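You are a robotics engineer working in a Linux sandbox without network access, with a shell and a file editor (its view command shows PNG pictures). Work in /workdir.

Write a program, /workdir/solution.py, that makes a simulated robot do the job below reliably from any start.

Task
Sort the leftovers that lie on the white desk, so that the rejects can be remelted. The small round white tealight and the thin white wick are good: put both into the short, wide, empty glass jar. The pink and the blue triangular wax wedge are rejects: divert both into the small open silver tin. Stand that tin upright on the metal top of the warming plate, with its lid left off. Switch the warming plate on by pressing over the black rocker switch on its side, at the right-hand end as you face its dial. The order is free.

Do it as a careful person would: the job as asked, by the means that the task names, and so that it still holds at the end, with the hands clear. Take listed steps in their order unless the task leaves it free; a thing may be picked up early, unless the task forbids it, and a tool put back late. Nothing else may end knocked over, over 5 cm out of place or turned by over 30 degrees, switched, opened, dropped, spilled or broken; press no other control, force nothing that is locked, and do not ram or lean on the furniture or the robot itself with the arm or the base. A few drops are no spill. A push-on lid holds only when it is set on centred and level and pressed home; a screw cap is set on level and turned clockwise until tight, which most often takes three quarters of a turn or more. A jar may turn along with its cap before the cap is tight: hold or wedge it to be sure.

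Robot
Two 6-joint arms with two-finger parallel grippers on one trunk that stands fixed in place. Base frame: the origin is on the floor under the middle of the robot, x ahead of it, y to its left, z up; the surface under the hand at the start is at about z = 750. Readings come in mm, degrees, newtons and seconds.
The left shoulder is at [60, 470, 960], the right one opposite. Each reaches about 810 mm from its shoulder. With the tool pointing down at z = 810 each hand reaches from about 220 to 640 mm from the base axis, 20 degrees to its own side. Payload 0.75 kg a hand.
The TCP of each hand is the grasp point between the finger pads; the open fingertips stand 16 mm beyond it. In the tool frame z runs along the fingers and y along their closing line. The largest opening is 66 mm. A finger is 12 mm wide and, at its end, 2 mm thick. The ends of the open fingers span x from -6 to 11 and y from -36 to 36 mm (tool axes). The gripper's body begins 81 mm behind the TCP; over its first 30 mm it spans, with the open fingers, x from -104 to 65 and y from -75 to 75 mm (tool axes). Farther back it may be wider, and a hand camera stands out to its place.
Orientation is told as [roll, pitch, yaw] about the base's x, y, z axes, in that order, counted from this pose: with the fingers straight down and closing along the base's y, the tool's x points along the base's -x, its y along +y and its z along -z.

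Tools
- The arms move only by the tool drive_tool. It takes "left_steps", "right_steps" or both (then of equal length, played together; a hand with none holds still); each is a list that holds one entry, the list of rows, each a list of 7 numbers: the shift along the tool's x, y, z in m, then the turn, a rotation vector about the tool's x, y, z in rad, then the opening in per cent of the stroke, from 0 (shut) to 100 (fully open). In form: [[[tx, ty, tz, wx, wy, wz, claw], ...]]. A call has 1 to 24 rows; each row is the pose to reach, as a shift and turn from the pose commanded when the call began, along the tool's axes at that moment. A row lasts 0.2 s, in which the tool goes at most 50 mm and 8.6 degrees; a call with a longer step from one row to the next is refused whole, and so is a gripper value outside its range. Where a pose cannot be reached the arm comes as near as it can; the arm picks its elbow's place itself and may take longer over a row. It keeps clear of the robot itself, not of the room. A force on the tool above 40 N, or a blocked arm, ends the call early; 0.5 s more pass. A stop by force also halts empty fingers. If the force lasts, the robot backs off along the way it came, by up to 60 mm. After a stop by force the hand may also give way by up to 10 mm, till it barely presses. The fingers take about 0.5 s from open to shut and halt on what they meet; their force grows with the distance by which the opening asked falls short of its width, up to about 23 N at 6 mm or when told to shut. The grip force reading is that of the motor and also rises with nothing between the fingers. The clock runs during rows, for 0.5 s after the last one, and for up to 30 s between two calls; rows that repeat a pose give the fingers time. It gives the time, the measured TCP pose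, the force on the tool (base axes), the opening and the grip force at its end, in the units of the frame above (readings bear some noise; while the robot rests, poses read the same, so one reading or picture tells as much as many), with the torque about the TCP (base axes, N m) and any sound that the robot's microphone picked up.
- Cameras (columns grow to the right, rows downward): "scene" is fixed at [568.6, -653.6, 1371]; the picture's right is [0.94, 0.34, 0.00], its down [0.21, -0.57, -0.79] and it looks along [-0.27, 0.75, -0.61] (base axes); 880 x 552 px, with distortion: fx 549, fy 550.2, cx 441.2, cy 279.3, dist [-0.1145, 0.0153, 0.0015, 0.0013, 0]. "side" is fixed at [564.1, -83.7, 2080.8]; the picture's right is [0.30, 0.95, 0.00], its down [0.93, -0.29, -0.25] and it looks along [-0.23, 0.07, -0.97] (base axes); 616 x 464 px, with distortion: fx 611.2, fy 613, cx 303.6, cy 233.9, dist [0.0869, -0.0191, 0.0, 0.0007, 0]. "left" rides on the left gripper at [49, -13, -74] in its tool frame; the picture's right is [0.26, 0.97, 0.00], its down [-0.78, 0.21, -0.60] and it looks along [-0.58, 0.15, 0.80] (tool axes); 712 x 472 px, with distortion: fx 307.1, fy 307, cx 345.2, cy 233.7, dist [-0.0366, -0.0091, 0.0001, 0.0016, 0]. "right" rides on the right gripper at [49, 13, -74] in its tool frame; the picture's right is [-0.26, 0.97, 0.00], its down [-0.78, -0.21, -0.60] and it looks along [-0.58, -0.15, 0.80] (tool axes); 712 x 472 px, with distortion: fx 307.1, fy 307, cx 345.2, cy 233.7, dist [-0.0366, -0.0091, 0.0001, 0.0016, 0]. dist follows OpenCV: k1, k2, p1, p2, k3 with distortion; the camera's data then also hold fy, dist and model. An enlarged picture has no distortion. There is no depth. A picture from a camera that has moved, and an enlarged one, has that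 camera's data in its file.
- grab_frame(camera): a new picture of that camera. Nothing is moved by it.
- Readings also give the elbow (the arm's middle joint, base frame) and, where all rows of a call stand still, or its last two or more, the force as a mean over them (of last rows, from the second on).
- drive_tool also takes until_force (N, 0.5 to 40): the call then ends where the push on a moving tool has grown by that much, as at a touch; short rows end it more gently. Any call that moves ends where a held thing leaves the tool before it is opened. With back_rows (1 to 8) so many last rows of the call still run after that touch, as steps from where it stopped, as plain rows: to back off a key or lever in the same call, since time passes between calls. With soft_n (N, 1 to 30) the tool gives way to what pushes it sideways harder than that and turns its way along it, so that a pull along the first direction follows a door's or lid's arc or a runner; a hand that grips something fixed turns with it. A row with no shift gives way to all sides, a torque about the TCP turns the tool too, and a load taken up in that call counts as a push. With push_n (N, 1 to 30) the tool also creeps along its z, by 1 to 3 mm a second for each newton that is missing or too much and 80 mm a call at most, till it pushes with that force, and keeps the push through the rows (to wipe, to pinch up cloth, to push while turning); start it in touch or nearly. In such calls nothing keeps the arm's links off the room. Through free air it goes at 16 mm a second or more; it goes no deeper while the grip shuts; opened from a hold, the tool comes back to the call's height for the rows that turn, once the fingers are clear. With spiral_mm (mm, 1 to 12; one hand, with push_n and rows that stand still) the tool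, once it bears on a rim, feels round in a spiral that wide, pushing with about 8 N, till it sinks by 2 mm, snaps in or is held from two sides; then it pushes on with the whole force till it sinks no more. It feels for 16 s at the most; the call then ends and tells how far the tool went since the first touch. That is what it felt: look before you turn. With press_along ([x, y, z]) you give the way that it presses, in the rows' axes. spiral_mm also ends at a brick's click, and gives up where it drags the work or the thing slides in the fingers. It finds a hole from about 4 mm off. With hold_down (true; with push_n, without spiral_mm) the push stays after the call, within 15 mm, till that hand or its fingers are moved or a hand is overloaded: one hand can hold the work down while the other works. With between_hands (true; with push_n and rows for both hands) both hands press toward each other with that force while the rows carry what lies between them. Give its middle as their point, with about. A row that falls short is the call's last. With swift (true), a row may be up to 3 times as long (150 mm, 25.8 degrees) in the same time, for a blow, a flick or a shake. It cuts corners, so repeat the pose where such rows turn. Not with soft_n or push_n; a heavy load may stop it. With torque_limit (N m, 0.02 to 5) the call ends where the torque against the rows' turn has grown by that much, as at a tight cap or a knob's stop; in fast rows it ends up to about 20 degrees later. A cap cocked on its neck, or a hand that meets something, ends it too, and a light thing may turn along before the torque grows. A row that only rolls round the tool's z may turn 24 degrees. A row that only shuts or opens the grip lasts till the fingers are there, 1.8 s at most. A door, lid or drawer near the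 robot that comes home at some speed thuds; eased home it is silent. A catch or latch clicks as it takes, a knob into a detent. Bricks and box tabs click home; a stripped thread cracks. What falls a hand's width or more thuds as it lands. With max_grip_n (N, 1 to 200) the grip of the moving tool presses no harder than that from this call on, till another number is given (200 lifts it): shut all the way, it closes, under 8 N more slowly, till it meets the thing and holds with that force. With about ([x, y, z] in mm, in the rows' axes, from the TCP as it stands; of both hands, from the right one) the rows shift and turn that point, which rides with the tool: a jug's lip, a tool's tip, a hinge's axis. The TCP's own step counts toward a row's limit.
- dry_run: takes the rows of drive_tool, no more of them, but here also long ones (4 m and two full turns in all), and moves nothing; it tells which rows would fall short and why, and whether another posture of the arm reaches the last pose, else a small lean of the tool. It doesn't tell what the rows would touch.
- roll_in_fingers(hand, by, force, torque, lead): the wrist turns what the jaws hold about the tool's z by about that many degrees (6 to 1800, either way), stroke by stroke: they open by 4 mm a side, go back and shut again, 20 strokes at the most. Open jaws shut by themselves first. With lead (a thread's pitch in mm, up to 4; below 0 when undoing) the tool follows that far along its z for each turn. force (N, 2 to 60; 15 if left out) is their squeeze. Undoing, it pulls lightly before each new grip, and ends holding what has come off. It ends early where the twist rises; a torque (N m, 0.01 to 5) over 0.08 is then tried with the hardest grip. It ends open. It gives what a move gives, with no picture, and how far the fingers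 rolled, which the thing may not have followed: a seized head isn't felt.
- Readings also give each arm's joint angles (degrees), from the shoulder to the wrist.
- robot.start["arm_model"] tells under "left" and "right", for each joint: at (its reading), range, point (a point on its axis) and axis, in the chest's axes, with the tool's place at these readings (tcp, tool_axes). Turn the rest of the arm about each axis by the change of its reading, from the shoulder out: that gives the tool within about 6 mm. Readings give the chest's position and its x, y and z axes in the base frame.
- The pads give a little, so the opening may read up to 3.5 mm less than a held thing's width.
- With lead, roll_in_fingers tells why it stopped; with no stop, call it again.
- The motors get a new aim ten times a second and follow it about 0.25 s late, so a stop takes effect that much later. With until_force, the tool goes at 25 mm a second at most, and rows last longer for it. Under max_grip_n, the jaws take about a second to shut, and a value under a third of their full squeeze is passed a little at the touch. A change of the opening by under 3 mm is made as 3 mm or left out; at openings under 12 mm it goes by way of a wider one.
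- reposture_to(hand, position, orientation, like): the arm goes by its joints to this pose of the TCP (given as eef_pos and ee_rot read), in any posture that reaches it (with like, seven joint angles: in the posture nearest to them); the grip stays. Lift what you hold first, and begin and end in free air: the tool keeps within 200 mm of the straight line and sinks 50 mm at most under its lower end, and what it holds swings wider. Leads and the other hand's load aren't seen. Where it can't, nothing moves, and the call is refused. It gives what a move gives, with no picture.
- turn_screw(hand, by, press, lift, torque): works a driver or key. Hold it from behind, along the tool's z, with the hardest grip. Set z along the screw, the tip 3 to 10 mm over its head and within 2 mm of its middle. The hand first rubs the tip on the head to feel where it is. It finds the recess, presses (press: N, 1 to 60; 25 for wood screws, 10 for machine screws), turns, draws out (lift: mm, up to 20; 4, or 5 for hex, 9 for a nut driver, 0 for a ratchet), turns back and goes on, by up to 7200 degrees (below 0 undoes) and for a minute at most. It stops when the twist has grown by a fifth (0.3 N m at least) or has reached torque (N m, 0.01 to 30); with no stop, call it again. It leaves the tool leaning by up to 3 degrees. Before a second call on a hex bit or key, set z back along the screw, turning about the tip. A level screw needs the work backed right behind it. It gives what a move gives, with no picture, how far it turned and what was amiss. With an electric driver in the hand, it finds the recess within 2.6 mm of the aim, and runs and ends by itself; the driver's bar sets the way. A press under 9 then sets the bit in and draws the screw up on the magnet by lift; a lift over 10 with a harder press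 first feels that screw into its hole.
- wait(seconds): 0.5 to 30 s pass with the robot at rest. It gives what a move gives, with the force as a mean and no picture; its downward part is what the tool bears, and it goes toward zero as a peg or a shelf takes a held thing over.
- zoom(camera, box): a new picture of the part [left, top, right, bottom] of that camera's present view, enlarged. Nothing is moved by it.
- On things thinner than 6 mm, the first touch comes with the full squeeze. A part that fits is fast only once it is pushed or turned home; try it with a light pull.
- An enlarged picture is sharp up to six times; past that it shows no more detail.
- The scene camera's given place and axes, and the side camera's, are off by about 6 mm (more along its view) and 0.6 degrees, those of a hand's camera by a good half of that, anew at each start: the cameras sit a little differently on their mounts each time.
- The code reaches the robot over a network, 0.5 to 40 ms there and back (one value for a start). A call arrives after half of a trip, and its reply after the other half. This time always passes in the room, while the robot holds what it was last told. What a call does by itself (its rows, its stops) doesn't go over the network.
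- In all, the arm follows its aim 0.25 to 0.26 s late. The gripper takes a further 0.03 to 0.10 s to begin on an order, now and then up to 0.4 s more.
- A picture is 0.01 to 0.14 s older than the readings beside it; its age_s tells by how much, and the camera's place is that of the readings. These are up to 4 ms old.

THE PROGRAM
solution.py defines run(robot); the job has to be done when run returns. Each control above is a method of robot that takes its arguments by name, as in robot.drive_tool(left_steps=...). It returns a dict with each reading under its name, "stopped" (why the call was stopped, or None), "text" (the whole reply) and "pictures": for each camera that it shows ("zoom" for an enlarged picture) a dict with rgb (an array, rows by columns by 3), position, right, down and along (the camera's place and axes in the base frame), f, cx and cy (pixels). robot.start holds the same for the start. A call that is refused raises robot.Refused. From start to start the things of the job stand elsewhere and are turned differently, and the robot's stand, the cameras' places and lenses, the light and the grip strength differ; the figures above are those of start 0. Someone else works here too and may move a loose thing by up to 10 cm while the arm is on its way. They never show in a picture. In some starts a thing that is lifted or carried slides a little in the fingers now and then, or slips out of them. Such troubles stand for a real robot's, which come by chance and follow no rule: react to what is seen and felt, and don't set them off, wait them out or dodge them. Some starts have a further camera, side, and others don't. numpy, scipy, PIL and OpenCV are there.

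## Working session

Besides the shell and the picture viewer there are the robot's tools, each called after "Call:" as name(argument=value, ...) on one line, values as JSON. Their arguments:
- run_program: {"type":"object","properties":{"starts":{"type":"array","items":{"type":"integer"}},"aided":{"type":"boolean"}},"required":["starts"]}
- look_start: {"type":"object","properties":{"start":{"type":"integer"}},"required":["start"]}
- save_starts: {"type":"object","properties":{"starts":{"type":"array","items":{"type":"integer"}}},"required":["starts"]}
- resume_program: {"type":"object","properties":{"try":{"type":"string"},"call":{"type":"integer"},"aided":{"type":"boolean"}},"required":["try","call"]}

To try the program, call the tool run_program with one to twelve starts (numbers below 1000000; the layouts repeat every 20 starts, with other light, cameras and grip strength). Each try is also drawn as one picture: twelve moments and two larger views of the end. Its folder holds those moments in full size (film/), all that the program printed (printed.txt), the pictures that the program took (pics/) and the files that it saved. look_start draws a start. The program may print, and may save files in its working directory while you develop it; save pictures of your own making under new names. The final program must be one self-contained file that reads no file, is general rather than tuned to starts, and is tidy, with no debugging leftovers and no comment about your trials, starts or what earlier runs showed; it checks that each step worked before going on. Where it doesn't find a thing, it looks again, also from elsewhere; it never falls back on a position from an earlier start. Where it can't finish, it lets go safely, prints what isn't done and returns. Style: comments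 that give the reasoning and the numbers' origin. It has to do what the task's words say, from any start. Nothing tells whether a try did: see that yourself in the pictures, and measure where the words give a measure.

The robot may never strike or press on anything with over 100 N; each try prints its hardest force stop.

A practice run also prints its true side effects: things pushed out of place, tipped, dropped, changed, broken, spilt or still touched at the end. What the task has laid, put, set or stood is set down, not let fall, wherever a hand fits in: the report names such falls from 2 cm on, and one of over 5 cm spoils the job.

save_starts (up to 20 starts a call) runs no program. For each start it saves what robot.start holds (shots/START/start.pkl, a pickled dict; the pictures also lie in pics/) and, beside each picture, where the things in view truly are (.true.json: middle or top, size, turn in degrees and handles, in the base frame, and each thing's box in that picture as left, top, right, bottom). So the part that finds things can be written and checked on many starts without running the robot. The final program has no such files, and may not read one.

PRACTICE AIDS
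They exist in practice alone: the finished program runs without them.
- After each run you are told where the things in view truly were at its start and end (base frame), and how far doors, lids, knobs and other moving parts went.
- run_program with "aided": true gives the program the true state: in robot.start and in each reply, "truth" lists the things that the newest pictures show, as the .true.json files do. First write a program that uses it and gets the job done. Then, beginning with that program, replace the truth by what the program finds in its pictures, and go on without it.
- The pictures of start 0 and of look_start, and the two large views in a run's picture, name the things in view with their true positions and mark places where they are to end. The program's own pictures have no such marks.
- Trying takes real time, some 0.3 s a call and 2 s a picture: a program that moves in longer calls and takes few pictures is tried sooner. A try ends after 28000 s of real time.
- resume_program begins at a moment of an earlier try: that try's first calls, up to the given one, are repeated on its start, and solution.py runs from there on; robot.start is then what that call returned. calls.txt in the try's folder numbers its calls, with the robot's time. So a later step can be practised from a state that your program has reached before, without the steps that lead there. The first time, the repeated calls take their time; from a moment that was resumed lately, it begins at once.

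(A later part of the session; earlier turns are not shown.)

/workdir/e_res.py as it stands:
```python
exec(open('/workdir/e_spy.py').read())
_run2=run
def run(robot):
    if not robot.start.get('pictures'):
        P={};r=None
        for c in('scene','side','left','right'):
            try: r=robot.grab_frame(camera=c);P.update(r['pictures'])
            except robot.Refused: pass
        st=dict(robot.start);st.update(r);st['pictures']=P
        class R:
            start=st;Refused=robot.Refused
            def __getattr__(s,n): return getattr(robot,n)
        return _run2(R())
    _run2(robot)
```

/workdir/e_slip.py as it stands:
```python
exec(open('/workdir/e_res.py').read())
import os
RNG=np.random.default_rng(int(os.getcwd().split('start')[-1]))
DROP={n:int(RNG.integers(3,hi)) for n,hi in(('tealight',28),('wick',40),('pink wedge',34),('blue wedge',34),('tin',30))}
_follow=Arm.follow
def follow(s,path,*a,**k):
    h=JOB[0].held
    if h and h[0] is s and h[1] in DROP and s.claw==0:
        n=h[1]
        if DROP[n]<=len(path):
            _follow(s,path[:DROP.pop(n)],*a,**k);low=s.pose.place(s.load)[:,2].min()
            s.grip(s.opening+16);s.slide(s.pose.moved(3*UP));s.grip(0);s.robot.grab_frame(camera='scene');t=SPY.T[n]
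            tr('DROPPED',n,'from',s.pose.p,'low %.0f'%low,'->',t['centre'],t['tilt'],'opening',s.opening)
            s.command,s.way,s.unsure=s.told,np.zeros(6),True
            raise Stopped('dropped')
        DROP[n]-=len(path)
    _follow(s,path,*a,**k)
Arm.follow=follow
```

Call:
run_program(starts=[4078], aided=true)

```text
start 4078: the program ran to its end; ended at 369 s after 233 calls; force stops 0; side effects: none; picture: runs/030_start4078/film.png
truly, at the start (base frame, mm): tealight middle [497.0, -139.0, 758.0], turned 37.0 degrees; empty candle jar middle [338.0, -296.0, 794.0], turned -99.0 degrees; waxed wick middle [227.0, -116.0, 758.0], turned -82.0 degrees; wax wedge middle [218.0, 28.0, 753.0], turned -59.0 degrees; candle tin middle [341.0, 88.0, 775.0], turned 47.0 degrees; wax wedge middle [395.0, 304.0, 753.0], turned -60.0 degrees; warming plate top [537.0, 159.0, 862.0], turned -82.0 degrees; warming plate switch middle [568.0, 6.0, 806.0], turned to -0.0 degrees (shut 0.0, open 24.0); warming plate dial middle [452.0, 125.0, 795.0], turned to 0.0 degrees (shut 0.0, open 210.0); warming plate middle [541.0, 151.0, 806.0], turned -82.0 degrees; heat gun middle [500.0, 452.0, 774.0], turned -103.0 degrees
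truly, at the end (base frame, mm): tealight middle [341.0, -295.0, 765.0], turned 20.0 degrees; empty candle jar middle [338.0, -296.0, 794.0], turned -98.0 degrees; waxed wick middle [328.0, -302.0, 819.0], turned -149.0 degrees; wax wedge middle [538.0, 154.0, 869.0], turned 166.0 degrees; candle tin middle [537.0, 160.0, 887.0], turned 165.0 degrees; wax wedge middle [530.0, 162.0, 875.0], turned -2.0 degrees; warming plate top [537.0, 159.0, 862.0], turned -82.0 degrees; warming plate switch middle [568.0, 6.0, 806.0], turned to 24.0 degrees (shut 0.0, open 24.0); heat gun switch middle [508.0, 491.0, 803.0], turned to -0.0 degrees (shut 0.0, open 24.0); heat gun middle [500.0, 452.0, 774.0], turned -103.0 degrees; heat gun cord middle [548.0, 701.0, 947.0]; candle tin lid middle [550.0, -320.0, 755.0], turned -90.0 degrees; wax wedge middle [303.0, 755.0, 753.0], turned -80.0 degrees; wax wedge middle [280.0, 798.0, 753.0], turned 10.0 degrees; warming plate dial middle [452.0, 125.0, 795.0], turned to 0.0 degrees (shut 0.0, open 210.0); warming plate middle [541.0, 151.0, 806.0], turned -82.0 degrees
truly, parts that move: warming plate switch turns from 0 (shut) to 24 (open) degrees: -0 at the start, -0 to 24 on the way, 24 at the end; warming plate dial turns from 0 (shut) to 210 (open) degrees: 0 at the start, 0 to 0 on the way, 0 at the end; heat gun switch turns from 0 (shut) to 24 (open) degrees: -0 at the start, -0 to -0 on the way, -0 at the end; front box flap turns from 0 (shut) to 200 (open) degrees: 181.1 at the start, 181.1 to 181.1 on the way, 181.1 at the end; tare key slides from 0 (shut) to 2 (open) mm: -0 at the start, -0 to -0 on the way, -0 at the end; left box flap turns from 0 (shut) to 200 (open) degrees: 158.1 at the start, 158.1 to 158.1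 on the way, 158.1 at the end
All done.
```

```bash
cd /workdir && cp sol_v2.py solution.py; grep -A22 "plan .* tin" runs/030_start4078/trace.txt | cut -c1-190
```

```text
  307 plan 189 tin left lean 0 w 2 20 tilt 0 None
  311  spot 191 True tin[333.  81.] e[-1.2 -1.1]
  313  spot 193 True tin[333.  81.] e[-1.2 -0.7]
  318    tin 198 [358.1 100.8 805.6] 3.1 [ 7.4 -9.7  0.3] [336.0, 82.0, 775.0] 1 [([328.0, 83.0, 757.0], 1), ([340.0, 88.0, 763.0], 1)]
  320    tin 200 [356.4 100.6 837.5] 3.1 [ -0.3   2.1 -10.1] [334.0, 82.0, 807.0] 1 [([326.0, 83.0, 790.0], 1), ([338.0, 88.0, 795.0], 1)]
  320  hold 3.1 [  3.6 -31.   55.3] 45
  320  picked 200 3.1
  325    tin 202 [510.4 177.3 940.2] 1.9 [-23.7  15.4  -5.7] [536.0, 161.0, 908.0] 1 [([538.0, 154.0, 890.0], 1), ([529.0, 163.0, 896.0], 1)]
  326    tin 204 [511.1 176.9 923.8] 1.9 [ 3.8 -3.4  5.8] [536.0, 161.0, 892.0] 1 [([538.0, 154.0, 874.0], 1), ([529.0, 163.0, 880.0], 1)]
  327    tin 206 [511.1 177.1 919.4] 1.9 [ 6.9 -3.7  7.9] [536.0, 161.0, 887.0] 1 [([538.0, 154.0, 870.0], 1), ([529.0, 163.0, 875.0], 1)]
  328    tin 208 [511.3 176.9 919.1] 1.9 [12.6 -9.5 13.7] [536.0, 161.0, 887.0] 1 [([538.0, 154.0, 870.0], 1), ([530.0, 162.0, 875.0], 1)]
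  329    tin 210 [511.3 176.8 919.2] 1.9 [ 6.7 -5.1  1.7] [536.0, 161.0, 887.0] 1 [([538.0, 154.0, 870.0], 1), ([530.0, 162.0, 875.0], 1)]
  329  letgo 210 1.9 lean 0 low 863.9
  336  spot 214 True tin[535. 160.]^ e[-1.7 -0.3]
  336 arrived tin True [537.0, 160.0, 887.0] 0
  344 panel [0.5 0.1 0.9]
  352   call 225 None ['heard: click']
  366  spot 232 True tin[535. 160.]^ e[-1.6 -0.4]
  366 arrived tin True [537.0, 160.0, 887.0] 0
  369 PRINT All done.
```

```bash
cd /workdir; diff e_spy.py e_res.py; diff e_spy.py e_slip.py; sed -n 2,10p runs/026_start62/trace.txt | cut -c1-140
```

```text
1,70c1,2
< import pickle,time,sys
< np.set_printoptions(precision=1,suppress=True,linewidth=200)
< NAMES={'tealight':'tealight','empty candle jar':'jar','waxed wick':'wick','candle tin':'tin','candle tin lid':'lid'}
< LOG=[];CALLS=[];JOB=[];TR=open('trace.txt','w')
< def tr(*a): print(f'{SPY.t:5.0f}',*a,file=TR,flush=True)
< class Spy:
<     t=0
<     def __init__(s,robot): s.r=robot;s.start=robot.start;s.Refused=robot.Refused;s.T={};s.raw={};s.W={};s.note(robot.start)
<     def note(s,r):
<         s.t=r.get('time_s',s.t)
<         W=[t for t in r.get('truth',[]) if t['name']=='wax wedge' and t['centre'][1]<550]
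<         if not s.W and len(W)==2: W.sort(key=lambda t:t['centre'][1]);s.W={'pink wedge':W[0],'blue wedge':W[1]}
<         elif s.W and W:
<             perm=min(itertools.permutations(s.W,len(W)),key=lambda pm:sum(np.linalg.norm(np.subtract(s.W[n]['centre'],t['centre']))**.5 for n,t in zip(pm,W)))
<             for n,t in zip(perm,W): s.W[n]=t
<         old=dict(s.T);s.T.update(s.W)
<         for t in r.get('truth',[]):
<             if t['name'] in NAMES: s.T[NAMES[t['name']]]=t
<         for n,t in old.items():
<             d=np.subtract(s.T[n]['centre'],t['centre'])
<             if np.linalg.norm(d)>4 and JOB and n in JOB[0].places: tr('  MOVED',n,d,[int(np.linalg.norm(a.pose.p-t['centre'])) for a in JOB[0].arms])
<     def __getattr__(s,n):
<         f=getattr(s.r,n)
<         def g(**k):
<             r=f(**k);s.note(r);CALLS.append((n,k,r.get('text'),JOB and [(tuple(a.command),a.claw) for a in JOB[0].arms]))
<             if r.get('stopped') or 'heard' in r.get('text',''): tr('  call',len(CALLS),r.get('stopped'),[l for l in r['text'].split('\n') if 'heard' in l])
<             return r
<         return g
< def keep(tag,v,arm=None):
<     if len(LOG)>260: return
<     j=JOB[0];d=dict(v.__dict__,pose=tuple(v.pose),rgb=cv2.imencode('.png',v.rgb.astype(np.uint8))[1],free=cv2.imencode('.png',v.free)[1],grey=None)
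<     LOG.append(dict(tag=tag,view=d,T=dict(SPY.T),places={k:tuple(p) for k,p in j.places.items()},plate=j.plate and tuple(j.plate),arm=arm and (arm.side,tuple(arm.pose),arm.opening,arm.load),held=j.held and (j.held[1],tuple(j.held[2].tool)),done=set(j.done),call=len(CALLS)))
< def wrap(cls,name,after=None,before=None):
<     f=getattr(cls,name)
<     def g(s,*a,**k):
<         if before: before(s,*a)
<         r=f(s,*a,**k)
<         if after: after(s,r,*a)
<         return r
<     setattr(cls,name,g)
< def caller():
<     f=sys._getframe()
<     while f:
<         if f.f_code.co_name in('survey','spot','follow_up','measure_hold','switch_on','press_rocker'): return f.f_code.co_name+(' '+f.f_locals['name'] if f.f_code.co_name in('spot','measure_hold') else '')
<         f=f.f_back
< wrap(Arm,'look',lambda s,v,*a: caller() and keep(caller(),v,s))
< wrap(FixedCamera,'look',lambda s,v,*a: caller() and keep(caller(),v))
< wrap(Desk,'__init__',lambda s,r,*a:JOB.append(s))
< def err(n,p):
<     if n not in SPY.T: return ''
<     t=SPY.T[n];return f' e{(p.p-t["centre"])[:2]}'+('' if n in RINGS else f'{(bearing(p.R[:,0])-t["yaw"]+180)%360-180:.0f}°')
< def pl(n,p): return f'{n[:4]}{p.p[:2].round()}'+('' if n in RINGS else f'{bearing(p.R[:,0]):.0f}°')+('' if p.p[2]==DESK else '^')+err(n,p)
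< wrap(Desk,'survey',lambda s,r,*a:tr('survey',len(CALLS),*[pl(n,p) for n,p in s.places.items()]))
< wrap(Desk,'spot',lambda s,r,arm,n:tr(' spot',len(CALLS),bool(r),pl(n,s.places[n]) if n in s.places else n+' lost'))
< wrap(Desk,'has_arrived',lambda s,r,n:tr('arrived',n,r,SPY.T.get(n,{}).get('centre'),SPY.T.get(n,{}).get('tilt')))
< wrap(Job,'plan',lambda s,r,n:tr('plan',len(CALLS),n,r[0].side,'lean',r[1].lean,'w',r[1].width,r[1].opening,'tilt %.0f'%np.degrees(np.arcsin(r[1].tool.R[2,1])),r[2]))
< wrap(Job,'pick',lambda s,r,n:tr(' picked',len(CALLS),s.held[0].opening))
< wrap(Job,'measure_hold',lambda s,r:tr(' hold',s.held[0].opening,s.held[2].tool.inverse().p,'%.0f'%bearing(s.held[2].tool.R[:,1])))
< wrap(Job,'let_go',before=lambda s,o:tr(' letgo',len(CALLS),s.held[0].opening,'lean %.0f'%np.degrees(np.arccos(-s.held[0].pose.R[2,2])),'low %.1f'%s.held[0].pose.place(s.held[0].load)[:,2].min()))
< wrap(Job,'recover',before=lambda s:tr('RECOVER',len(CALLS),[a.pose.p for a in s.arms],[a.opening for a in s.arms]))
< _ps=panel_shift
< def panel_shift(v,p):
<     r=_ps(v,p);tr('panel',r);return r
< _run=run;_print=print
< def print(*a,**k):
<     _print(*a,**k)
<     if 'file' not in k:
<         tr('PRINT',*a);e=sys.exc_info()[1]
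<         if e and not isinstance(e,Failed):
<             import traceback;_print('UNEXPECTED',repr(e));tr(traceback.format_exc())
---
> exec(open('/workdir/e_spy.py').read())
> _run2=run
72,75c4,14
<     global SPY
<     SPY=Spy(robot)
<     try: _run(SPY)
<     finally: pickle.dump(LOG,open('log.pkl','wb'));pickle.dump(CALLS,open('calls.pkl','wb'))
---
>     if not robot.start.get('pictures'):
>         P={};r=None
>         for c in('scene','side','left','right'):
>             try: r=robot.grab_frame(camera=c);P.update(r['pictures'])
>             except robot.Refused: pass
>         st=dict(robot.start);st.update(r);st['pictures']=P
>         class R:
>             start=st;Refused=robot.Refused
>             def __getattr__(s,n): return getattr(robot,n)
>         return _run2(R())
>     _run2(robot)
1,75c1,18
< import pickle,time,sys
< np.set_printoptions(precision=1,suppress=True,linewidth=200)
< NAMES={'tealight':'tealight','empty candle jar':'jar','waxed wick':'wick','candle tin':'tin','candle tin lid':'lid'}
< LOG=[];CALLS=[];JOB=[];TR=open('trace.txt','w')
< def tr(*a): print(f'{SPY.t:5.0f}',*a,file=TR,flush=True)
< class Spy:
<     t=0
<     def __init__(s,robot): s.r=robot;s.start=robot.start;s.Refused=robot.Refused;s.T={};s.raw={};s.W={};s.note(robot.start)
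<     def note(s,r):
<         s.t=r.get('time_s',s.t)
<         W=[t for t in r.get('truth',[]) if t['name']=='wax wedge' and t['centre'][1]<550]
<         if not s.W and len(W)==2: W.sort(key=lambda t:t['centre'][1]);s.W={'pink wedge':W[0],'blue wedge':W[1]}
<         elif s.W and W:
<             perm=min(itertools.permutations(s.W,len(W)),key=lambda pm:sum(np.linalg.norm(np.subtract(s.W[n]['centre'],t['centre']))**.5 for n,t in zip(pm,W)))
<             for n,t in zip(perm,W): s.W[n]=t
<         old=dict(s.T);s.T.update(s.W)
<         for t in r.get('truth',[]):
<             if t['name'] in NAMES: s.T[NAMES[t['name']]]=t
<         for n,t in old.items():
<             d=np.subtract(s.T[n]['centre'],t['centre'])
<             if np.linalg.norm(d)>4 and JOB and n in JOB[0].places: tr('  MOVED',n,d,[int(np.linalg.norm(a.pose.p-t['centre'])) for a in JOB[0].arms])
<     def __getattr__(s,n):
<         f=getattr(s.r,n)
<         def g(**k):
<             r=f(**k);s.note(r);CALLS.append((n,k,r.get('text'),JOB and [(tuple(a.command),a.claw) for a in JOB[0].arms]))
<             if r.get('stopped') or 'heard' in r.get('text',''): tr('  call',len(CALLS),r.get('stopped'),[l for l in r['text'].split('\n') if 'heard' in l])
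<             return r
<         return g
< def keep(tag,v,arm=None):
<     if len(LOG)>260: return
<     j=JOB[0];d=dict(v.__dict__,pose=tuple(v.pose),rgb=cv2.imencode('.png',v.rgb.astype(np.uint8))[1],free=cv2.imencode('.png',v.free)[1],grey=None)
<     LOG.append(dict(tag=tag,view=d,T=dict(SPY.T),places={k:tuple(p) for k,p in j.places.items()},plate=j.plate and tuple(j.plate),arm=arm and (arm.side,tuple(arm.pose),arm.opening,arm.load),held=j.held and (j.held[1],tuple(j.held[2].tool)),done=set(j.done),call=len(CALLS)))
< def wrap(cls,name,after=None,before=None):
<     f=getattr(cls,name)
<     def g(s,*a,**k):
<         if before: before(s,*a)
<         r=f(s,*a,**k)
<         if after: after(s,r,*a)
<         return r
<     setattr(cls,name,g)
< def caller():
<     f=sys._getframe()
<     while f:
<         if f.f_code.co_name in('survey','spot','follow_up','measure_hold','switch_on','press_rocker'): return f.f_code.co_name+(' '+f.f_locals['name'] if f.f_code.co_name in('spot','measure_hold') else '')
<         f=f.f_back
< wrap(Arm,'look',lambda s,v,*a: caller() and keep(caller(),v,s))
< wrap(FixedCamera,'look',lambda s,v,*a: caller() and keep(caller(),v))
< wrap(Desk,'__init__',lambda s,r,*a:JOB.append(s))
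< def err(n,p):
<     if n not in SPY.T: return ''
<     t=SPY.T[n];return f' e{(p.p-t["centre"])[:2]}'+('' if n in RINGS else f'{(bearing(p.R[:,0])-t["yaw"]+180)%360-180:.0f}°')
< def pl(n,p): return f'{n[:4]}{p.p[:2].round()}'+('' if n in RINGS else f'{bearing(p.R[:,0]):.0f}°')+('' if p.p[2]==DESK else '^')+err(n,p)
< wrap(Desk,'survey',lambda s,r,*a:tr('survey',len(CALLS),*[pl(n,p) for n,p in s.places.items()]))
< wrap(Desk,'spot',lambda s,r,arm,n:tr(' spot',len(CALLS),bool(r),pl(n,s.places[n]) if n in s.places else n+' lost'))
< wrap(Desk,'has_arrived',lambda s,r,n:tr('arrived',n,r,SPY.T.get(n,{}).get('centre'),SPY.T.get(n,{}).get('tilt')))
< wrap(Job,'plan',lambda s,r,n:tr('plan',len(CALLS),n,r[0].side,'lean',r[1].lean,'w',r[1].width,r[1].opening,'tilt %.0f'%np.degrees(np.arcsin(r[1].tool.R[2,1])),r[2]))
< wrap(Job,'pick',lambda s,r,n:tr(' picked',len(CALLS),s.held[0].opening))
< wrap(Job,'measure_hold',lambda s,r:tr(' hold',s.held[0].opening,s.held[2].tool.inverse().p,'%.0f'%bearing(s.held[2].tool.R[:,1])))
< wrap(Job,'let_go',before=lambda s,o:tr(' letgo',len(CALLS),s.held[0].opening,'lean %.0f'%np.degrees(np.arccos(-s.held[0].pose.R[2,2])),'low %.1f'%s.held[0].pose.place(s.held[0].load)[:,2].min()))
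< wrap(Job,'recover',before=lambda s:tr('RECOVER',len(CALLS),[a.pose.p for a in s.arms],[a.opening for a in s.arms]))
< _ps=panel_shift
< def panel_shift(v,p):
<     r=_ps(v,p);tr('panel',r);return r
< _run=run;_print=print
< def print(*a,**k):
<     _print(*a,**k)
<     if 'file' not in k:
<         tr('PRINT',*a);e=sys.exc_info()[1]
<         if e and not isinstance(e,Failed):
<             import traceback;_print('UNEXPECTED',repr(e));tr(traceback.format_exc())
< def run(robot):
<     global SPY
<     SPY=Spy(robot)
<     try: _run(SPY)
<     finally: pickle.dump(LOG,open('log.pkl','wb'));pickle.dump(CALLS,open('calls.pkl','wb'))
---
> exec(open('/workdir/e_res.py').read())
> import os
> RNG=np.random.default_rng(int(os.getcwd().split('start')[-1]))
> DROP={n:int(RNG.integers(3,hi)) for n,hi in(('tealight',28),('wick',40),('pink wedge',34),('blue wedge',34),('tin',30))}
> _follow=Arm.follow
> def follow(s,path,*a,**k):
>     h=JOB[0].held
>     if h and h[0] is s and h[1] in DROP and s.claw==0:
>         n=h[1]
>         if DROP[n]<=len(path):
>             _follow(s,path[:DROP.pop(n)],*a,**k);low=s.pose.place(s.load)[:,2].min()
>             s.grip(s.opening+16);s.slide(s.pose.moved(3*UP));s.grip(0);s.robot.grab_frame(camera='scene');t=SPY.T[n]
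>             tr('DROPPED',n,'from',s.pose.p,'low %.0f'%low,'->',t['centre'],t['tilt'],'opening',s.opening)
>             s.command,s.way,s.unsure=s.told,np.zeros(6),True
>             raise Stopped('dropped')
>         DROP[n]-=len(path)
>     _follow(s,path,*a,**k)
> Arm.follow=follow
   73 plan 63 tealight right lean 0 w 38 56 tilt 0 None
   96  spot 65 True teal[ 481. -276.] e[4.8 2.4]
   98  spot 67 True teal[ 481. -276.] e[4.9 2.3]
  102  hold 36.4 [ 3.6  0.  27.3] 120
  102  picked 70 36.4
  107   call 72 None ['heard: thud']
  109 DROPPED tealight from [ 412.8 -290.1  903.1] low 870 -> [404.0, -294.0, 769.0] 90 opening 0.0
  109 PRINT tealight: dropped
  109 RECOVER 75 [array([ 331.3,  470.4, 1030.2]), array([ 412.8, -290.1,  903.1])] [65.9, 0.0]
```

```bash
cd /workdir && cmp solution.py sol_v2.py && echo same; wc solution.py; ls; ls runs | tail -5
```

```text
same
 1913 11492 90650 solution.py
__pycache__
build.py
cal1.py
cal2.py
calls.py
data.py
dev.py
e_cal.py
e_common.py
e_dry.py
e_p1.py
e_p2.py
e_p3.py
e_res.py
e_set.py
e_slip.py
e_spy.py
e_sw.py
e_tin.py
e_truth.py
fing.py
fr1.py
geo.py
grid0.py
kin.py
kin0.py
lib.py
mont.py
nb.pkl
pics
pnp0.py
runs
shots
sol_v1.py
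sol_v2.py
solution.py
src
start0
sub.py
t_a.py
t_b.py
t_c.py
t_cal0.py
t_cal1.py
t_cal2.py
t_cal3.py
t_chk.py
t_d.py
t_e.py
t_ed.py
t_edge.py
t_edge2.py
t_f.py
t_g.py
t_h.py
t_hold.py
t_in.py
t_in2.py
t_lamp.py
t_m.py
t_ov.py
t_p.py
t_plan.py
t_press.py
t_prof.py
t_ring.py
t_spot.py
t_surv.py
t_sw.py
t_sw2.py
t_tip.py
t_v.py
tab.py
029_start828
029_start949
030_start4078
jarempty
jarset
```

```bash
cd /workdir && sed -n 1,520p solution.py
```

```text
"""Sort the candle leftovers, stand the tin on the warming plate and switch the plate on.

The arms' readings are off by degrees, far more than the 2 mm that a wedge has to spare in the
tin's neck. So the program first calibrates arms and cameras on the grid of holes in the plate's
top, and then surveys the desk. Each thing is looked at again just before it is gripped, each
vessel just before it is filled, and each result afterwards; a step that failed is done anew.

Lengths are in mm and angles in degrees, in the robot's base frame unless said otherwise.
The sizes of the things and of the gripper are measured from calibrated, enlarged pictures.
"""
import contextlib
import copy
import functools
import itertools
from typing import NamedTuple

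import cv2
import numpy as np
from scipy import ndimage, optimize, spatial
from scipy.spatial.transform import Rotation

UP = np.array([0.0, 0.0, 1.0])
DESK = 750.0        # the height of the desk's top


class Failed(Exception):
    """A step did not work; the text says what was seen or felt."""


# ------------------------------------------------------------------------------------------
# Poses and the arm's kinematics
# ------------------------------------------------------------------------------------------

def rot_x(angle):
    c, s = np.cos(np.radians(angle)), np.sin(np.radians(angle))
    return np.array([[1, 0, 0], [0, c, -s], [0, s, c]])


def rot_y(angle):
    c, s = np.cos(np.radians(angle)), np.sin(np.radians(angle))
    return np.array([[c, 0, s], [0, 1, 0], [-s, 0, c]])


def rot_z(angle):
    c, s = np.cos(np.radians(angle)), np.sin(np.radians(angle))
    return np.array([[c, -s, 0], [s, c, 0], [0, 0, 1]])


def from_rotvec(vector):
    return cv2.Rodrigues(np.radians(np.asarray(vector, float)))[0]


def to_rotvec(matrix):
    return np.degrees(Rotation.from_matrix(matrix).as_rotvec())


def heading(angle):
    return rot_z(angle)[:, 0]


def bearing(vector):
    return np.degrees(np.arctan2(vector[1], vector[0]))


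def unit(vector):
    return vector / np.linalg.norm(vector, axis=-1, keepdims=True)


def at_height(xy, z):
    xy = np.asarray(xy, float)[..., :2]
    return np.concatenate([xy, np.full(xy.shape[:-1] + (1,), float(z))], axis=-1)


def apart(a, b):
    """The distance between two places as seen from above."""
    return float(np.hypot(a[0] - b[0], a[1] - b[1]))


class Pose(NamedTuple):
    """A frame: its origin and its axes as columns."""
    p: np.ndarray
    R: np.ndarray

    def place(self, points):
        return np.asarray(points, float) @ self.R.T + self.p

    def local(self, points):
        return (np.asarray(points, float) - self.p) @ self.R

    def then(self, inner):
        return Pose(self.place(inner.p), self.R @ inner.R)

    def inverse(self):
        return Pose(-self.p @ self.R, self.R.T)

    def moved(self, shift):
        return Pose(self.p + shift, self.R)

    def nudged(self, six):
        """This frame shifted by six[:3] and turned by six[3:], both in its own axes."""
        return Pose(self.place(six[:3]), self.R @ from_rotvec(six[3:]))


ORIGIN = Pose(np.zeros(3), np.eye(3))
TOOL_DOWN = np.diag([-1.0, 1.0, -1.0])      # the tool's axes at roll = pitch = yaw = 0


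class Chain:
    """One arm's six joints. The lengths are those between the axes in the robot's arm_model."""
    UPPER, FORE, HAND, BEND = 305.85, 300.0, 199.75, 11.23
    # Narrower than the joints' ranges: near full stretch friction alone reads as almost the
    # 40 N that stops a call, and near a straight wrist the two roll joints swing wildly.
    LOW = np.array([-150, -95, 38, -120, 14, -168])
    HIGH = np.array([150, 66, 160, 120, 121, 168])

    def __init__(self, side):
        self.sign = 1 if side == "right" else -1
        self.shoulder = np.array([60.0, -470.0 * self.sign, 959.9])

    def links(self, q):
        """The elbow's and the wrist's places, the rolled forearm's axes and the tool's pose."""
        swing = rot_z(self.sign * q[0])
        elbow = self.shoulder + swing @ rot_y(q[1] + self.BEND)[:, 2] * self.UPPER
        fore = swing @ rot_y(q[1] + q[2] - 90)
        wrist = elbow + fore[:, 0] * self.FORE
        rolled = fore @ rot_x(self.sign * q[3])
        axes = rolled @ rot_y(q[4]) @ rot_x(self.sign * q[5]) @ rot_y(90)
        return elbow, wrist, rolled, Pose(wrist + axes[:, 2] * self.HAND, axes)

    def pose(self, q):
        return self.links(q)[3]

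    def joints(self, pose):
        """The elbow-up angles for a tool pose, or None where the arm is too short."""
        wrist = pose.p - pose.R[:, 2] * self.HAND - self.shoulder
        cosine = (wrist @ wrist - self.UPPER ** 2 - self.FORE ** 2) / (2 * self.UPPER * self.FORE)
        if abs(cosine) > 1:
            return None
        fold = np.arccos(cosine)
        lean = (np.arctan2(np.hypot(*wrist[:2]), wrist[2])
                - np.arctan2(self.FORE * np.sin(fold), self.UPPER + self.FORE * cosine))
        swing, lift, bend = bearing(wrist), np.degrees(lean) - self.BEND, np.degrees(fold) + self.BEND
        m = (rot_z(swing) @ rot_y(lift + bend - 90)).T @ pose.R @ rot_y(-90)
        return np.array([self.sign * swing, lift, bend,
                         self.sign * np.degrees(np.arctan2(m[1, 0], -m[2, 0])),
                         np.degrees(np.arccos(np.clip(m[0, 0], -1, 1))),
                         self.sign * np.degrees(np.arctan2(m[0, 1], m[0, 2]))])

    def weight_torques(self, q):
        """N m that the links' weight (0.8, 0.75 and 0.85 kg) puts on each joint."""
        elbow, wrist, rolled, tool = self.links(q)
        side = rot_z(self.sign * q[0])[:, 1]
        axes = [UP, side, side, self.sign * rolled[:, 0], rolled[:, 1], tool.R[:, 2]]
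        pivots = [self.shoulder, self.shoulder, elbow, wrist, wrist, wrist]
        masses = [(0.3 * self.shoulder + 0.7 * elbow, 0.8, 2), ((elbow + wrist) / 2, 0.75, 3),
                  (tool.p - 120 * tool.R[:, 2], 0.85, 6)]
        torques = np.zeros(6)
        for (centre, kg, carried_by), j in itertools.product(masses, range(6)):
            if j < carried_by:
                x, y = (centre - pivots[j])[:2] / 1000
                torques[j] += 9.81 * kg * (axes[j][1] * x - axes[j][0] * y)
        return torques


# ------------------------------------------------------------------------------------------
# Pictures
# ------------------------------------------------------------------------------------------

def given_pose(picture):
    """A camera's frame (right, down, along) as its picture tells it."""
    axes = np.column_stack([picture["right"], picture["down"], picture["along"]])
    return Pose(np.array(picture["position"], float), Rotation.from_matrix(axes).as_matrix())


def sample(image, uv):
    """An image's values at fractional pixel places; uv has any shape that ends in 2."""
    return ndimage.map_coordinates(image, [uv[..., 1], uv[..., 0]], order=1, mode="nearest")


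class Sheet(NamedTuple):
    """A picture redrawn as if seen from straight above: rows run along x, columns along y."""
    rgb: np.ndarray
    seen: np.ndarray
    corner: np.ndarray
    step: float

    def xy(self, rows_and_columns):
        return self.corner + self.step * np.asarray(rows_and_columns, float)


class View:
    """A picture with its lens, the camera's pose and the pixels that show the room."""

    def __init__(self, picture, pose):
        self.rgb = np.asarray(picture["rgb"], np.float32)
        self.grey = self.rgb.mean(axis=2)
        self.focal = np.array([picture["f"], picture.get("fy") or picture["f"]], float)
        self.centre = np.array([picture["cx"], picture["cy"]], float)
        self.dist = np.array(picture.get("dist", np.zeros(5)), float)
        self.pose = pose
        self.free = np.pad(np.ones_like(self.grey[2:-2, 2:-2], np.uint8), 2)

    def within(self, frame):
        """The same view with that frame for its room, so that sheets lie in the frame's planes."""
        view = copy.copy(self)
        view.pose = frame.inverse().then(self.pose)
        return view

    def project(self, points, pose=None):
        """The pixels of points in the room, by OpenCV's lens model."""
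        local = (pose or self.pose).local(points)
        # Points behind or far beside the camera are held where the lens model still rises.
        flat = np.clip(local[..., :2] / np.maximum(local[..., 2:], 1.0), -1.45, 1.45)
        x, y = flat[..., 0], flat[..., 1]
        k1, k2, p1, p2, k3 = self.dist
        r2 = x * x + y * y
        gain = 1 + r2 * (k1 + r2 * (k2 + r2 * k3))
        bent = np.stack([x * gain + 2 * p1 * x * y + p2 * (r2 + 2 * x * x),
                         y * gain + 2 * p2 * x * y + p1 * (r2 + 2 * y * y)], axis=-1)
        return bent * self.focal + self.centre

    def hide(self, points, margin=0):
        """Mark what a convex body with these corners covers."""
        hull = cv2.convexHull(np.rint(self.project(points)).astype(np.int32))
        cv2.fillConvexPoly(self.free, hull, 0)
        if margin:
            cv2.polylines(self.free, [hull], True, 0, 2 * int(margin) + 1)

    def pixel_size(self, point):
        """The mm that one pixel covers at this point, square to the line of sight."""
        offset = self.pose.local(point)
        return float(max(offset[2], 1.0) / self.focal[0])

    def sheet(self, low, high, z, step):
        """The level plane at z between two corners, at step mm to the pixel."""
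        low = np.asarray(low, float)[:2]
        size = np.ceil((np.asarray(high)[:2] - low) / step).astype(int)
        # Every fourth pixel is projected, with a border, and those between are interpolated.
        knots = 4 * np.moveaxis(np.indices(size // 4 + 3), 0, -1) - 2.5
        uv = self.project(at_height(low + step * knots, z)).astype(np.float32)
        uv = cv2.resize(uv, None, fx=4, fy=4)[4:4 + size[0], 4:4 + size[1]]
        shrink = step / self.pixel_size(at_height(low + step * size / 2, z))
        source = cv2.GaussianBlur(self.rgb, (0, 0), 0.4 * min(shrink, 4)) if shrink > 1.3 else self.rgb
        rgb = cv2.remap(source, uv, None, cv2.INTER_LINEAR, borderMode=cv2.BORDER_REPLICATE)
        return Sheet(rgb, cv2.remap(self.free, uv, None, cv2.INTER_NEAREST) > 0, low, step)


def peaks(score, spacing, least):
    """Rows and columns of a map's local maxima above least, best first, to a part of a pixel."""
    top = (score == ndimage.maximum_filter(score, int(spacing) | 1)) & (score > least)
    top[[0, -1]] = top[:, [0, -1]] = False
    r, c = np.nonzero(top)
    order = np.argsort(-score[r, c])
    r, c = r[order], c[order]

    def vertex(before, after):
        return 0.5 * (after - before) / np.maximum(2 * score[r, c] - before - after, 1e-9)

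    return np.column_stack([r + vertex(score[r - 1, c], score[r + 1, c]),
                            c + vertex(score[r, c - 1], score[r, c + 1])]), score[r, c]


# ------------------------------------------------------------------------------------------
# The shapes of the gripper and of what it must keep clear of
# ------------------------------------------------------------------------------------------

STROKE = 66.0
TIP = np.array([3.6, 0.0, 16.3])    # midway between the fingertips' ends, in the tool frame


def finger_section(up, opening, side):
    """A finger's four corners, up mm above its end: near and far from the camera, outer first.

    The fingers are wedges. The slopes are those of their outline in the hand cameras.
    """
    near, far = 8.5 + 0.22 * up, -1.2 - 0.34 * up
    outer, inner = opening / 2 + 2.6 + 0.39 * min(up, 62), opening / 2 + 0.09 * up
    return np.array([[x, side * y, TIP[2] - up] for y in (outer, inner) for x in (near, far)])


def block(*spans):
    """Points on the faces of a box, about 20 mm apart."""
    ticks = [np.linspace(a, b, 2 + int((b - a) / 20)) for a, b in spans]
    points = np.array(list(itertools.product(*ticks)))
    return points[np.any((points == points.min(axis=0)) | (points == points.max(axis=0)), axis=1)]


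# The rail, the camera, the bracket opposite the camera and the wrist.
HAND_BODY = np.vstack([block((-45, 30), (-75, 75), (-110, -81)), block((28, 68), (-36, 36), (-95, -60)),
                       block((-128, -65), (-28, 28), (-135, -92)), block((-45, 45), (-45, 45), (-240, -110))])


@functools.lru_cache(maxsize=64)
def gripper_points(opening):
    sections = [finger_section(up, opening, side) for up in range(0, 97, 6) for side in (-1, 1)]
    outer_middles = [section[:2].mean(axis=0) for section in sections]
    return np.vstack(sections + outer_middles + [HAND_BODY])


class Slab(NamedTuple):
    """An upright box: a span along each level axis of a frame, and its top."""
    frame: Pose
    along: tuple
    across: tuple
    top: float

    def beside(self, points):
        x, y, _ = self.frame.local(points).T
        x, y = np.maximum(self.along[0] - x, x - self.along[1]), np.maximum(self.across[0] - y, y - self.across[1])
        return np.hypot(np.maximum(x, 0), np.maximum(y, 0)) + np.minimum(np.maximum(x, y), 0)


class Drum(NamedTuple):
    """An upright cylinder."""
    centre: np.ndarray
    radius: float
    top: float

    def beside(self, points):
        return np.hypot(points[..., 0] - self.centre[0], points[..., 1] - self.centre[1]) - self.radius


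def clearance(points, solids, enough=20.0):
    """The least distance from the points to the solids, up to enough; below zero inside one."""
    points, least = points.reshape(-1, 3), enough
    middle = points.mean(axis=0)
    extent = np.abs(points[:, :2] - middle[:2]).max() * 1.42
    for solid in solids:
        low = points[points[:, 2] < solid.top + least] if solid.beside(middle) < extent + least else []
        if len(low):
            beside, above = solid.beside(low), low[:, 2] - solid.top
            gap = np.hypot(np.maximum(beside, 0), np.maximum(above, 0)) + np.minimum(np.maximum(beside, above), 0)
            least = min(least, float(gap.min()))
    return least


# The plank that carries both arms juts out over the desk's near edge.
PLANK = Slab(ORIGIN, (-200, 178), (-700, 700), 834.0)

# The warming plate in its own frame: the origin is the middle of its metal top, x runs to the
# switch's end and y away from the dial.
PLATE_TOP = 862.0
HOLES = np.array([[(i - 5.5) * 12.09, (j - 2) * 12.2, 0] for i in range(12) for j in range(5)])


def plate_solids(plate):
    """Its housing, top and dial, the heat gun beside it, and the carton and stock behind it."""
    return [Slab(plate, (-140, 158), (-81, 81), 843.0), Slab(plate, (-100, 100), (-52, 52), PLATE_TOP),
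            Slab(plate, (0, 45), (-98, -80), 815.0), Slab(plate, (-430, -160), (-70, 70), 812.0),
            Slab(plate, (-400, 400), (135, 600), 985.0)]


# ------------------------------------------------------------------------------------------
# One arm: true poses in, rows out
# ------------------------------------------------------------------------------------------

NO_LOAD = np.zeros((0, 3))


class Stopped(Failed):
    """The robot ended a move early."""


class Arm:
    """Moves one arm by true tool poses.

    Three things lie between a command and the true pose. Each joint sags under the links'
    weight and sticks by a fixed angle short of its aim; both show in the readings and are
    added to the command beforehand. Each reading is also off by an angle that only a camera
    can tell; calibrate() finds those.
    """
    SAG = np.array([0, 0.17, 0.09, 1.0, 0.7, 0])             # degrees for each N m
    STICK = np.array([0.18, 1.05, 0.48, 0.16, 0.22, 0.22])   # degrees
    # How large each of the errors is to be expected; the readings are off mostly at the wrist.
    SPREAD = np.array([1.2, 0.5, 0.5, 3, 3, 3, 0.8, 0.8, 0.8, 0.4, 0.4, 0.4, 0.5, 0.5, 0.5])

    def __init__(self, robot, side):
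        self.robot, self.side, self.chain = robot, side, Chain(side)
        self.errors = np.zeros(15)      # joint offsets, the tool's nudge, the shoulder's shift
        self.way = np.zeros(6)          # the way that each joint last moved
        self.claw = STROKE
        self.load = NO_LOAD             # points of what is held, in the tool frame
        self.guard = 8.0                # commands lie up to this far from the readings
        self.heard = ""
        self.take(robot.start)
        self.command, self.unsure = self.told, True     # the commanded pose; whether it is a guess
        self.mount = self.told.inverse().then(given_pose(robot.start["pictures"][side]))

    def take(self, reply):
        """Keep this arm's readings from a reply."""
        angles = Rotation.from_euler("xyz", reply[self.side + "_ee_rot"], degrees=True)
        self.told = Pose(np.array(reply[self.side + "_eef_pos"], float), angles.as_matrix() @ TOOL_DOWN)
        # The pose is told more finely than the joint angles, so these are taken from it.
        coarse, fine = np.delete(reply[self.side + "_joint angles"], 2), self.chain.joints(self.told)
        self.q = fine if fine is not None and np.abs(fine - coarse).max() < 1 else coarse
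        self.opening = float(reply[self.side + "_opening"])
        self.force = np.array(reply[self.side + "_contact_force"], float)
        self.heard += str(reply.get("text", ""))

    def pose_at(self, q, errors=None):
        errors = self.errors if errors is None else errors
        return self.chain.pose(q + errors[:6]).nudged(errors[6:12]).moved(errors[12:])

    def camera_at(self, q, errors):
        return self.pose_at(q, errors).then(self.mount)

    def solve(self, pose):
        """The readings at which the tool truly has this pose, or None if the arm is too short."""
        nudge = ORIGIN.nudged(self.errors[6:12])
        q = self.chain.joints(pose.moved(-self.errors[12:]).then(nudge.inverse()))
        return None if q is None else q - self.errors[:6]

    def joints_for(self, pose, slack=0.0):
        """The same, but None also for a pose that strains a joint or is too near the plank."""
        q = self.solve(pose)
        if q is None or np.any((q < Chain.LOW - slack) | (q > Chain.HIGH + slack)):
            return None
        # The robot guards its plank as if the fingers were fully open, and goes by the command.
        near = pose.p[0] < 330 and pose.p[2] < 950
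        if near and clearance(self.chain.pose(q).place(gripper_points(STROKE)), [PLANK]) < self.guard - slack / 2:
            return None
        return q

    @property
    def pose(self):
        return self.pose_at(self.q)

    def points(self, opening=None):
        return np.vstack([gripper_points(self.opening if opening is None else opening), self.load])

    def aim(self, q):
        """The command that leaves the joints at q when they arrive by self.way."""
        return self.chain.pose(q - self.SAG * self.chain.weight_torques(q) + self.STICK * self.way)

    def find_command(self):
        """Rows count from the commanded pose. At the start and after a stop that is unknown,
        and a reposture to the place where the tool already is makes it known."""
        self.way = np.zeros(6)
        pose = self.aim(self.q)
        angles = Rotation.from_matrix(pose.R @ TOOL_DOWN).as_euler("xyz", degrees=True)
        like = np.insert(self.q, 2, 0.0)
        self.take(self.robot.reposture_to(hand=self.side, position=pose.p.tolist(),
                                          orientation=angles.tolist(), like=like.tolist()))
        self.command, self.unsure = pose, False

    def drive(self, poses, **options):
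        """Send commanded poses, cut into rows under 50 mm and 8.6 degrees and calls of 24 rows."""
        steps = []
        for pose in poses:
            last = steps[-1] if steps else self.command
            shift, turn = pose.p - last.p, to_rotvec(last.R.T @ pose.R)
            count = int(max(np.linalg.norm(shift) / 48, np.linalg.norm(turn) / 8.3)) + 1
            steps += [Pose(last.p + shift * k / count, last.R @ from_rotvec(turn * k / count))
                      for k in range(1, count + 1)]
        for first in range(0, len(steps), 24):
            part, back = steps[first:first + 24], self.command.inverse()
            rows = [[*(step.p / 1000).tolist(), *np.radians(to_rotvec(step.R)).tolist(),
                     float(100 * self.claw / STROKE)] for step in map(back.then, part)]
            reply = self.robot.drive_tool(**{self.side + "_steps": [rows]}, **options)
            self.take(reply)
            self.command = part[-1]
            short = "out of reach" in reply["text"]
            if reply["stopped"] or short:
                # The robot now holds about the pose that it reads; travel() makes that exact.
                self.command, self.way, self.unsure = self.told, np.zeros(6), True
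                self.guard += 3 * ("body" in reply["text"])
                raise Stopped(f"the {self.side} arm stopped: {reply['stopped'] or 'out of reach'}")

    def follow(self, path, onward=False, **options):
        """Go through these joint readings, one to a row; onward, the way the joints last went."""
        poses, play = [], self.q.copy()
        for q in path:
            # A joint counts as turning back once it is asked back by more than its noise.
            moving = (np.abs(q - play) > 0.04) & (not onward)
            self.way = np.where(moving, np.sign(q - play), self.way)
            play = np.where(moving, q, play)
            poses.append(self.aim(q))
        self.drive(poses, **options)

    def line(self, start, goal, step, slack=6.0):
        """Joint readings along a straight line, step mm to a row, or None if out of reach.

        The tool turns as it would if the joints went straight from end to end, which never
        leads the wrist through the end of its range.
        """
        first, last = self.solve(start), self.joints_for(goal, slack)
        if first is None or last is None:
            return None
        count = int(max(np.linalg.norm(goal.p - start.p) / step, np.abs(last - first).max() / 6.5)) + 1
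        keep = np.linalg.norm(to_rotvec(start.R.T @ goal.R)) < 20 and abs(last[5] - first[5]) < 90
        path = []
        for share in np.arange(1, count + 1) / count:
            axes = (start.R @ from_rotvec(share * to_rotvec(start.R.T @ goal.R)) if keep
                    else self.pose_at(first + share * (last - first)).R)
            path.append(self.joints_for(Pose(start.p + share * (goal.p - start.p), axes), slack + 6))
        return None if any(q is None for q in path) else path

    def slide(self, goal, step=12.0, within=None, **options):
        """Go straight to a pose; with within, correct until the readings are that near (mm)."""
        path = self.line(self.pose, goal, step)
        if path is None:
            raise Failed(f"the {self.side} arm cannot reach {goal.p.round()}")
        self.follow(path + path[-1:], **options)
        if within:
            self.settle(goal, within)

    def settle(self, goal, within):
        """Correct the tool's place with the three big joints; the wrist's only jump about."""
        asked, stick, turned = self.chain.joints(self.command), self.STICK, np.zeros(6, bool)
        for _ in range(4):
            miss = goal.p - self.pose.p
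            if np.linalg.norm(miss) < within:
                return
            effect = np.column_stack([self.pose_at(self.q + turn).p - self.pose.p for turn in np.eye(6)[:3]])
            short = np.append(np.linalg.solve(effect, miss), np.zeros(3))
            moving = np.abs(short) > 0.07
            way = np.where(moving, np.sign(short), self.way)
            # A joint that overshot on turning back sticks less than was allowed for.
            stick = np.where(turned & (way != self.way), np.maximum(stick - np.abs(short) / 2, 0), stick)
            asked = asked + 0.9 * short * moving + stick * (way - self.way)
```

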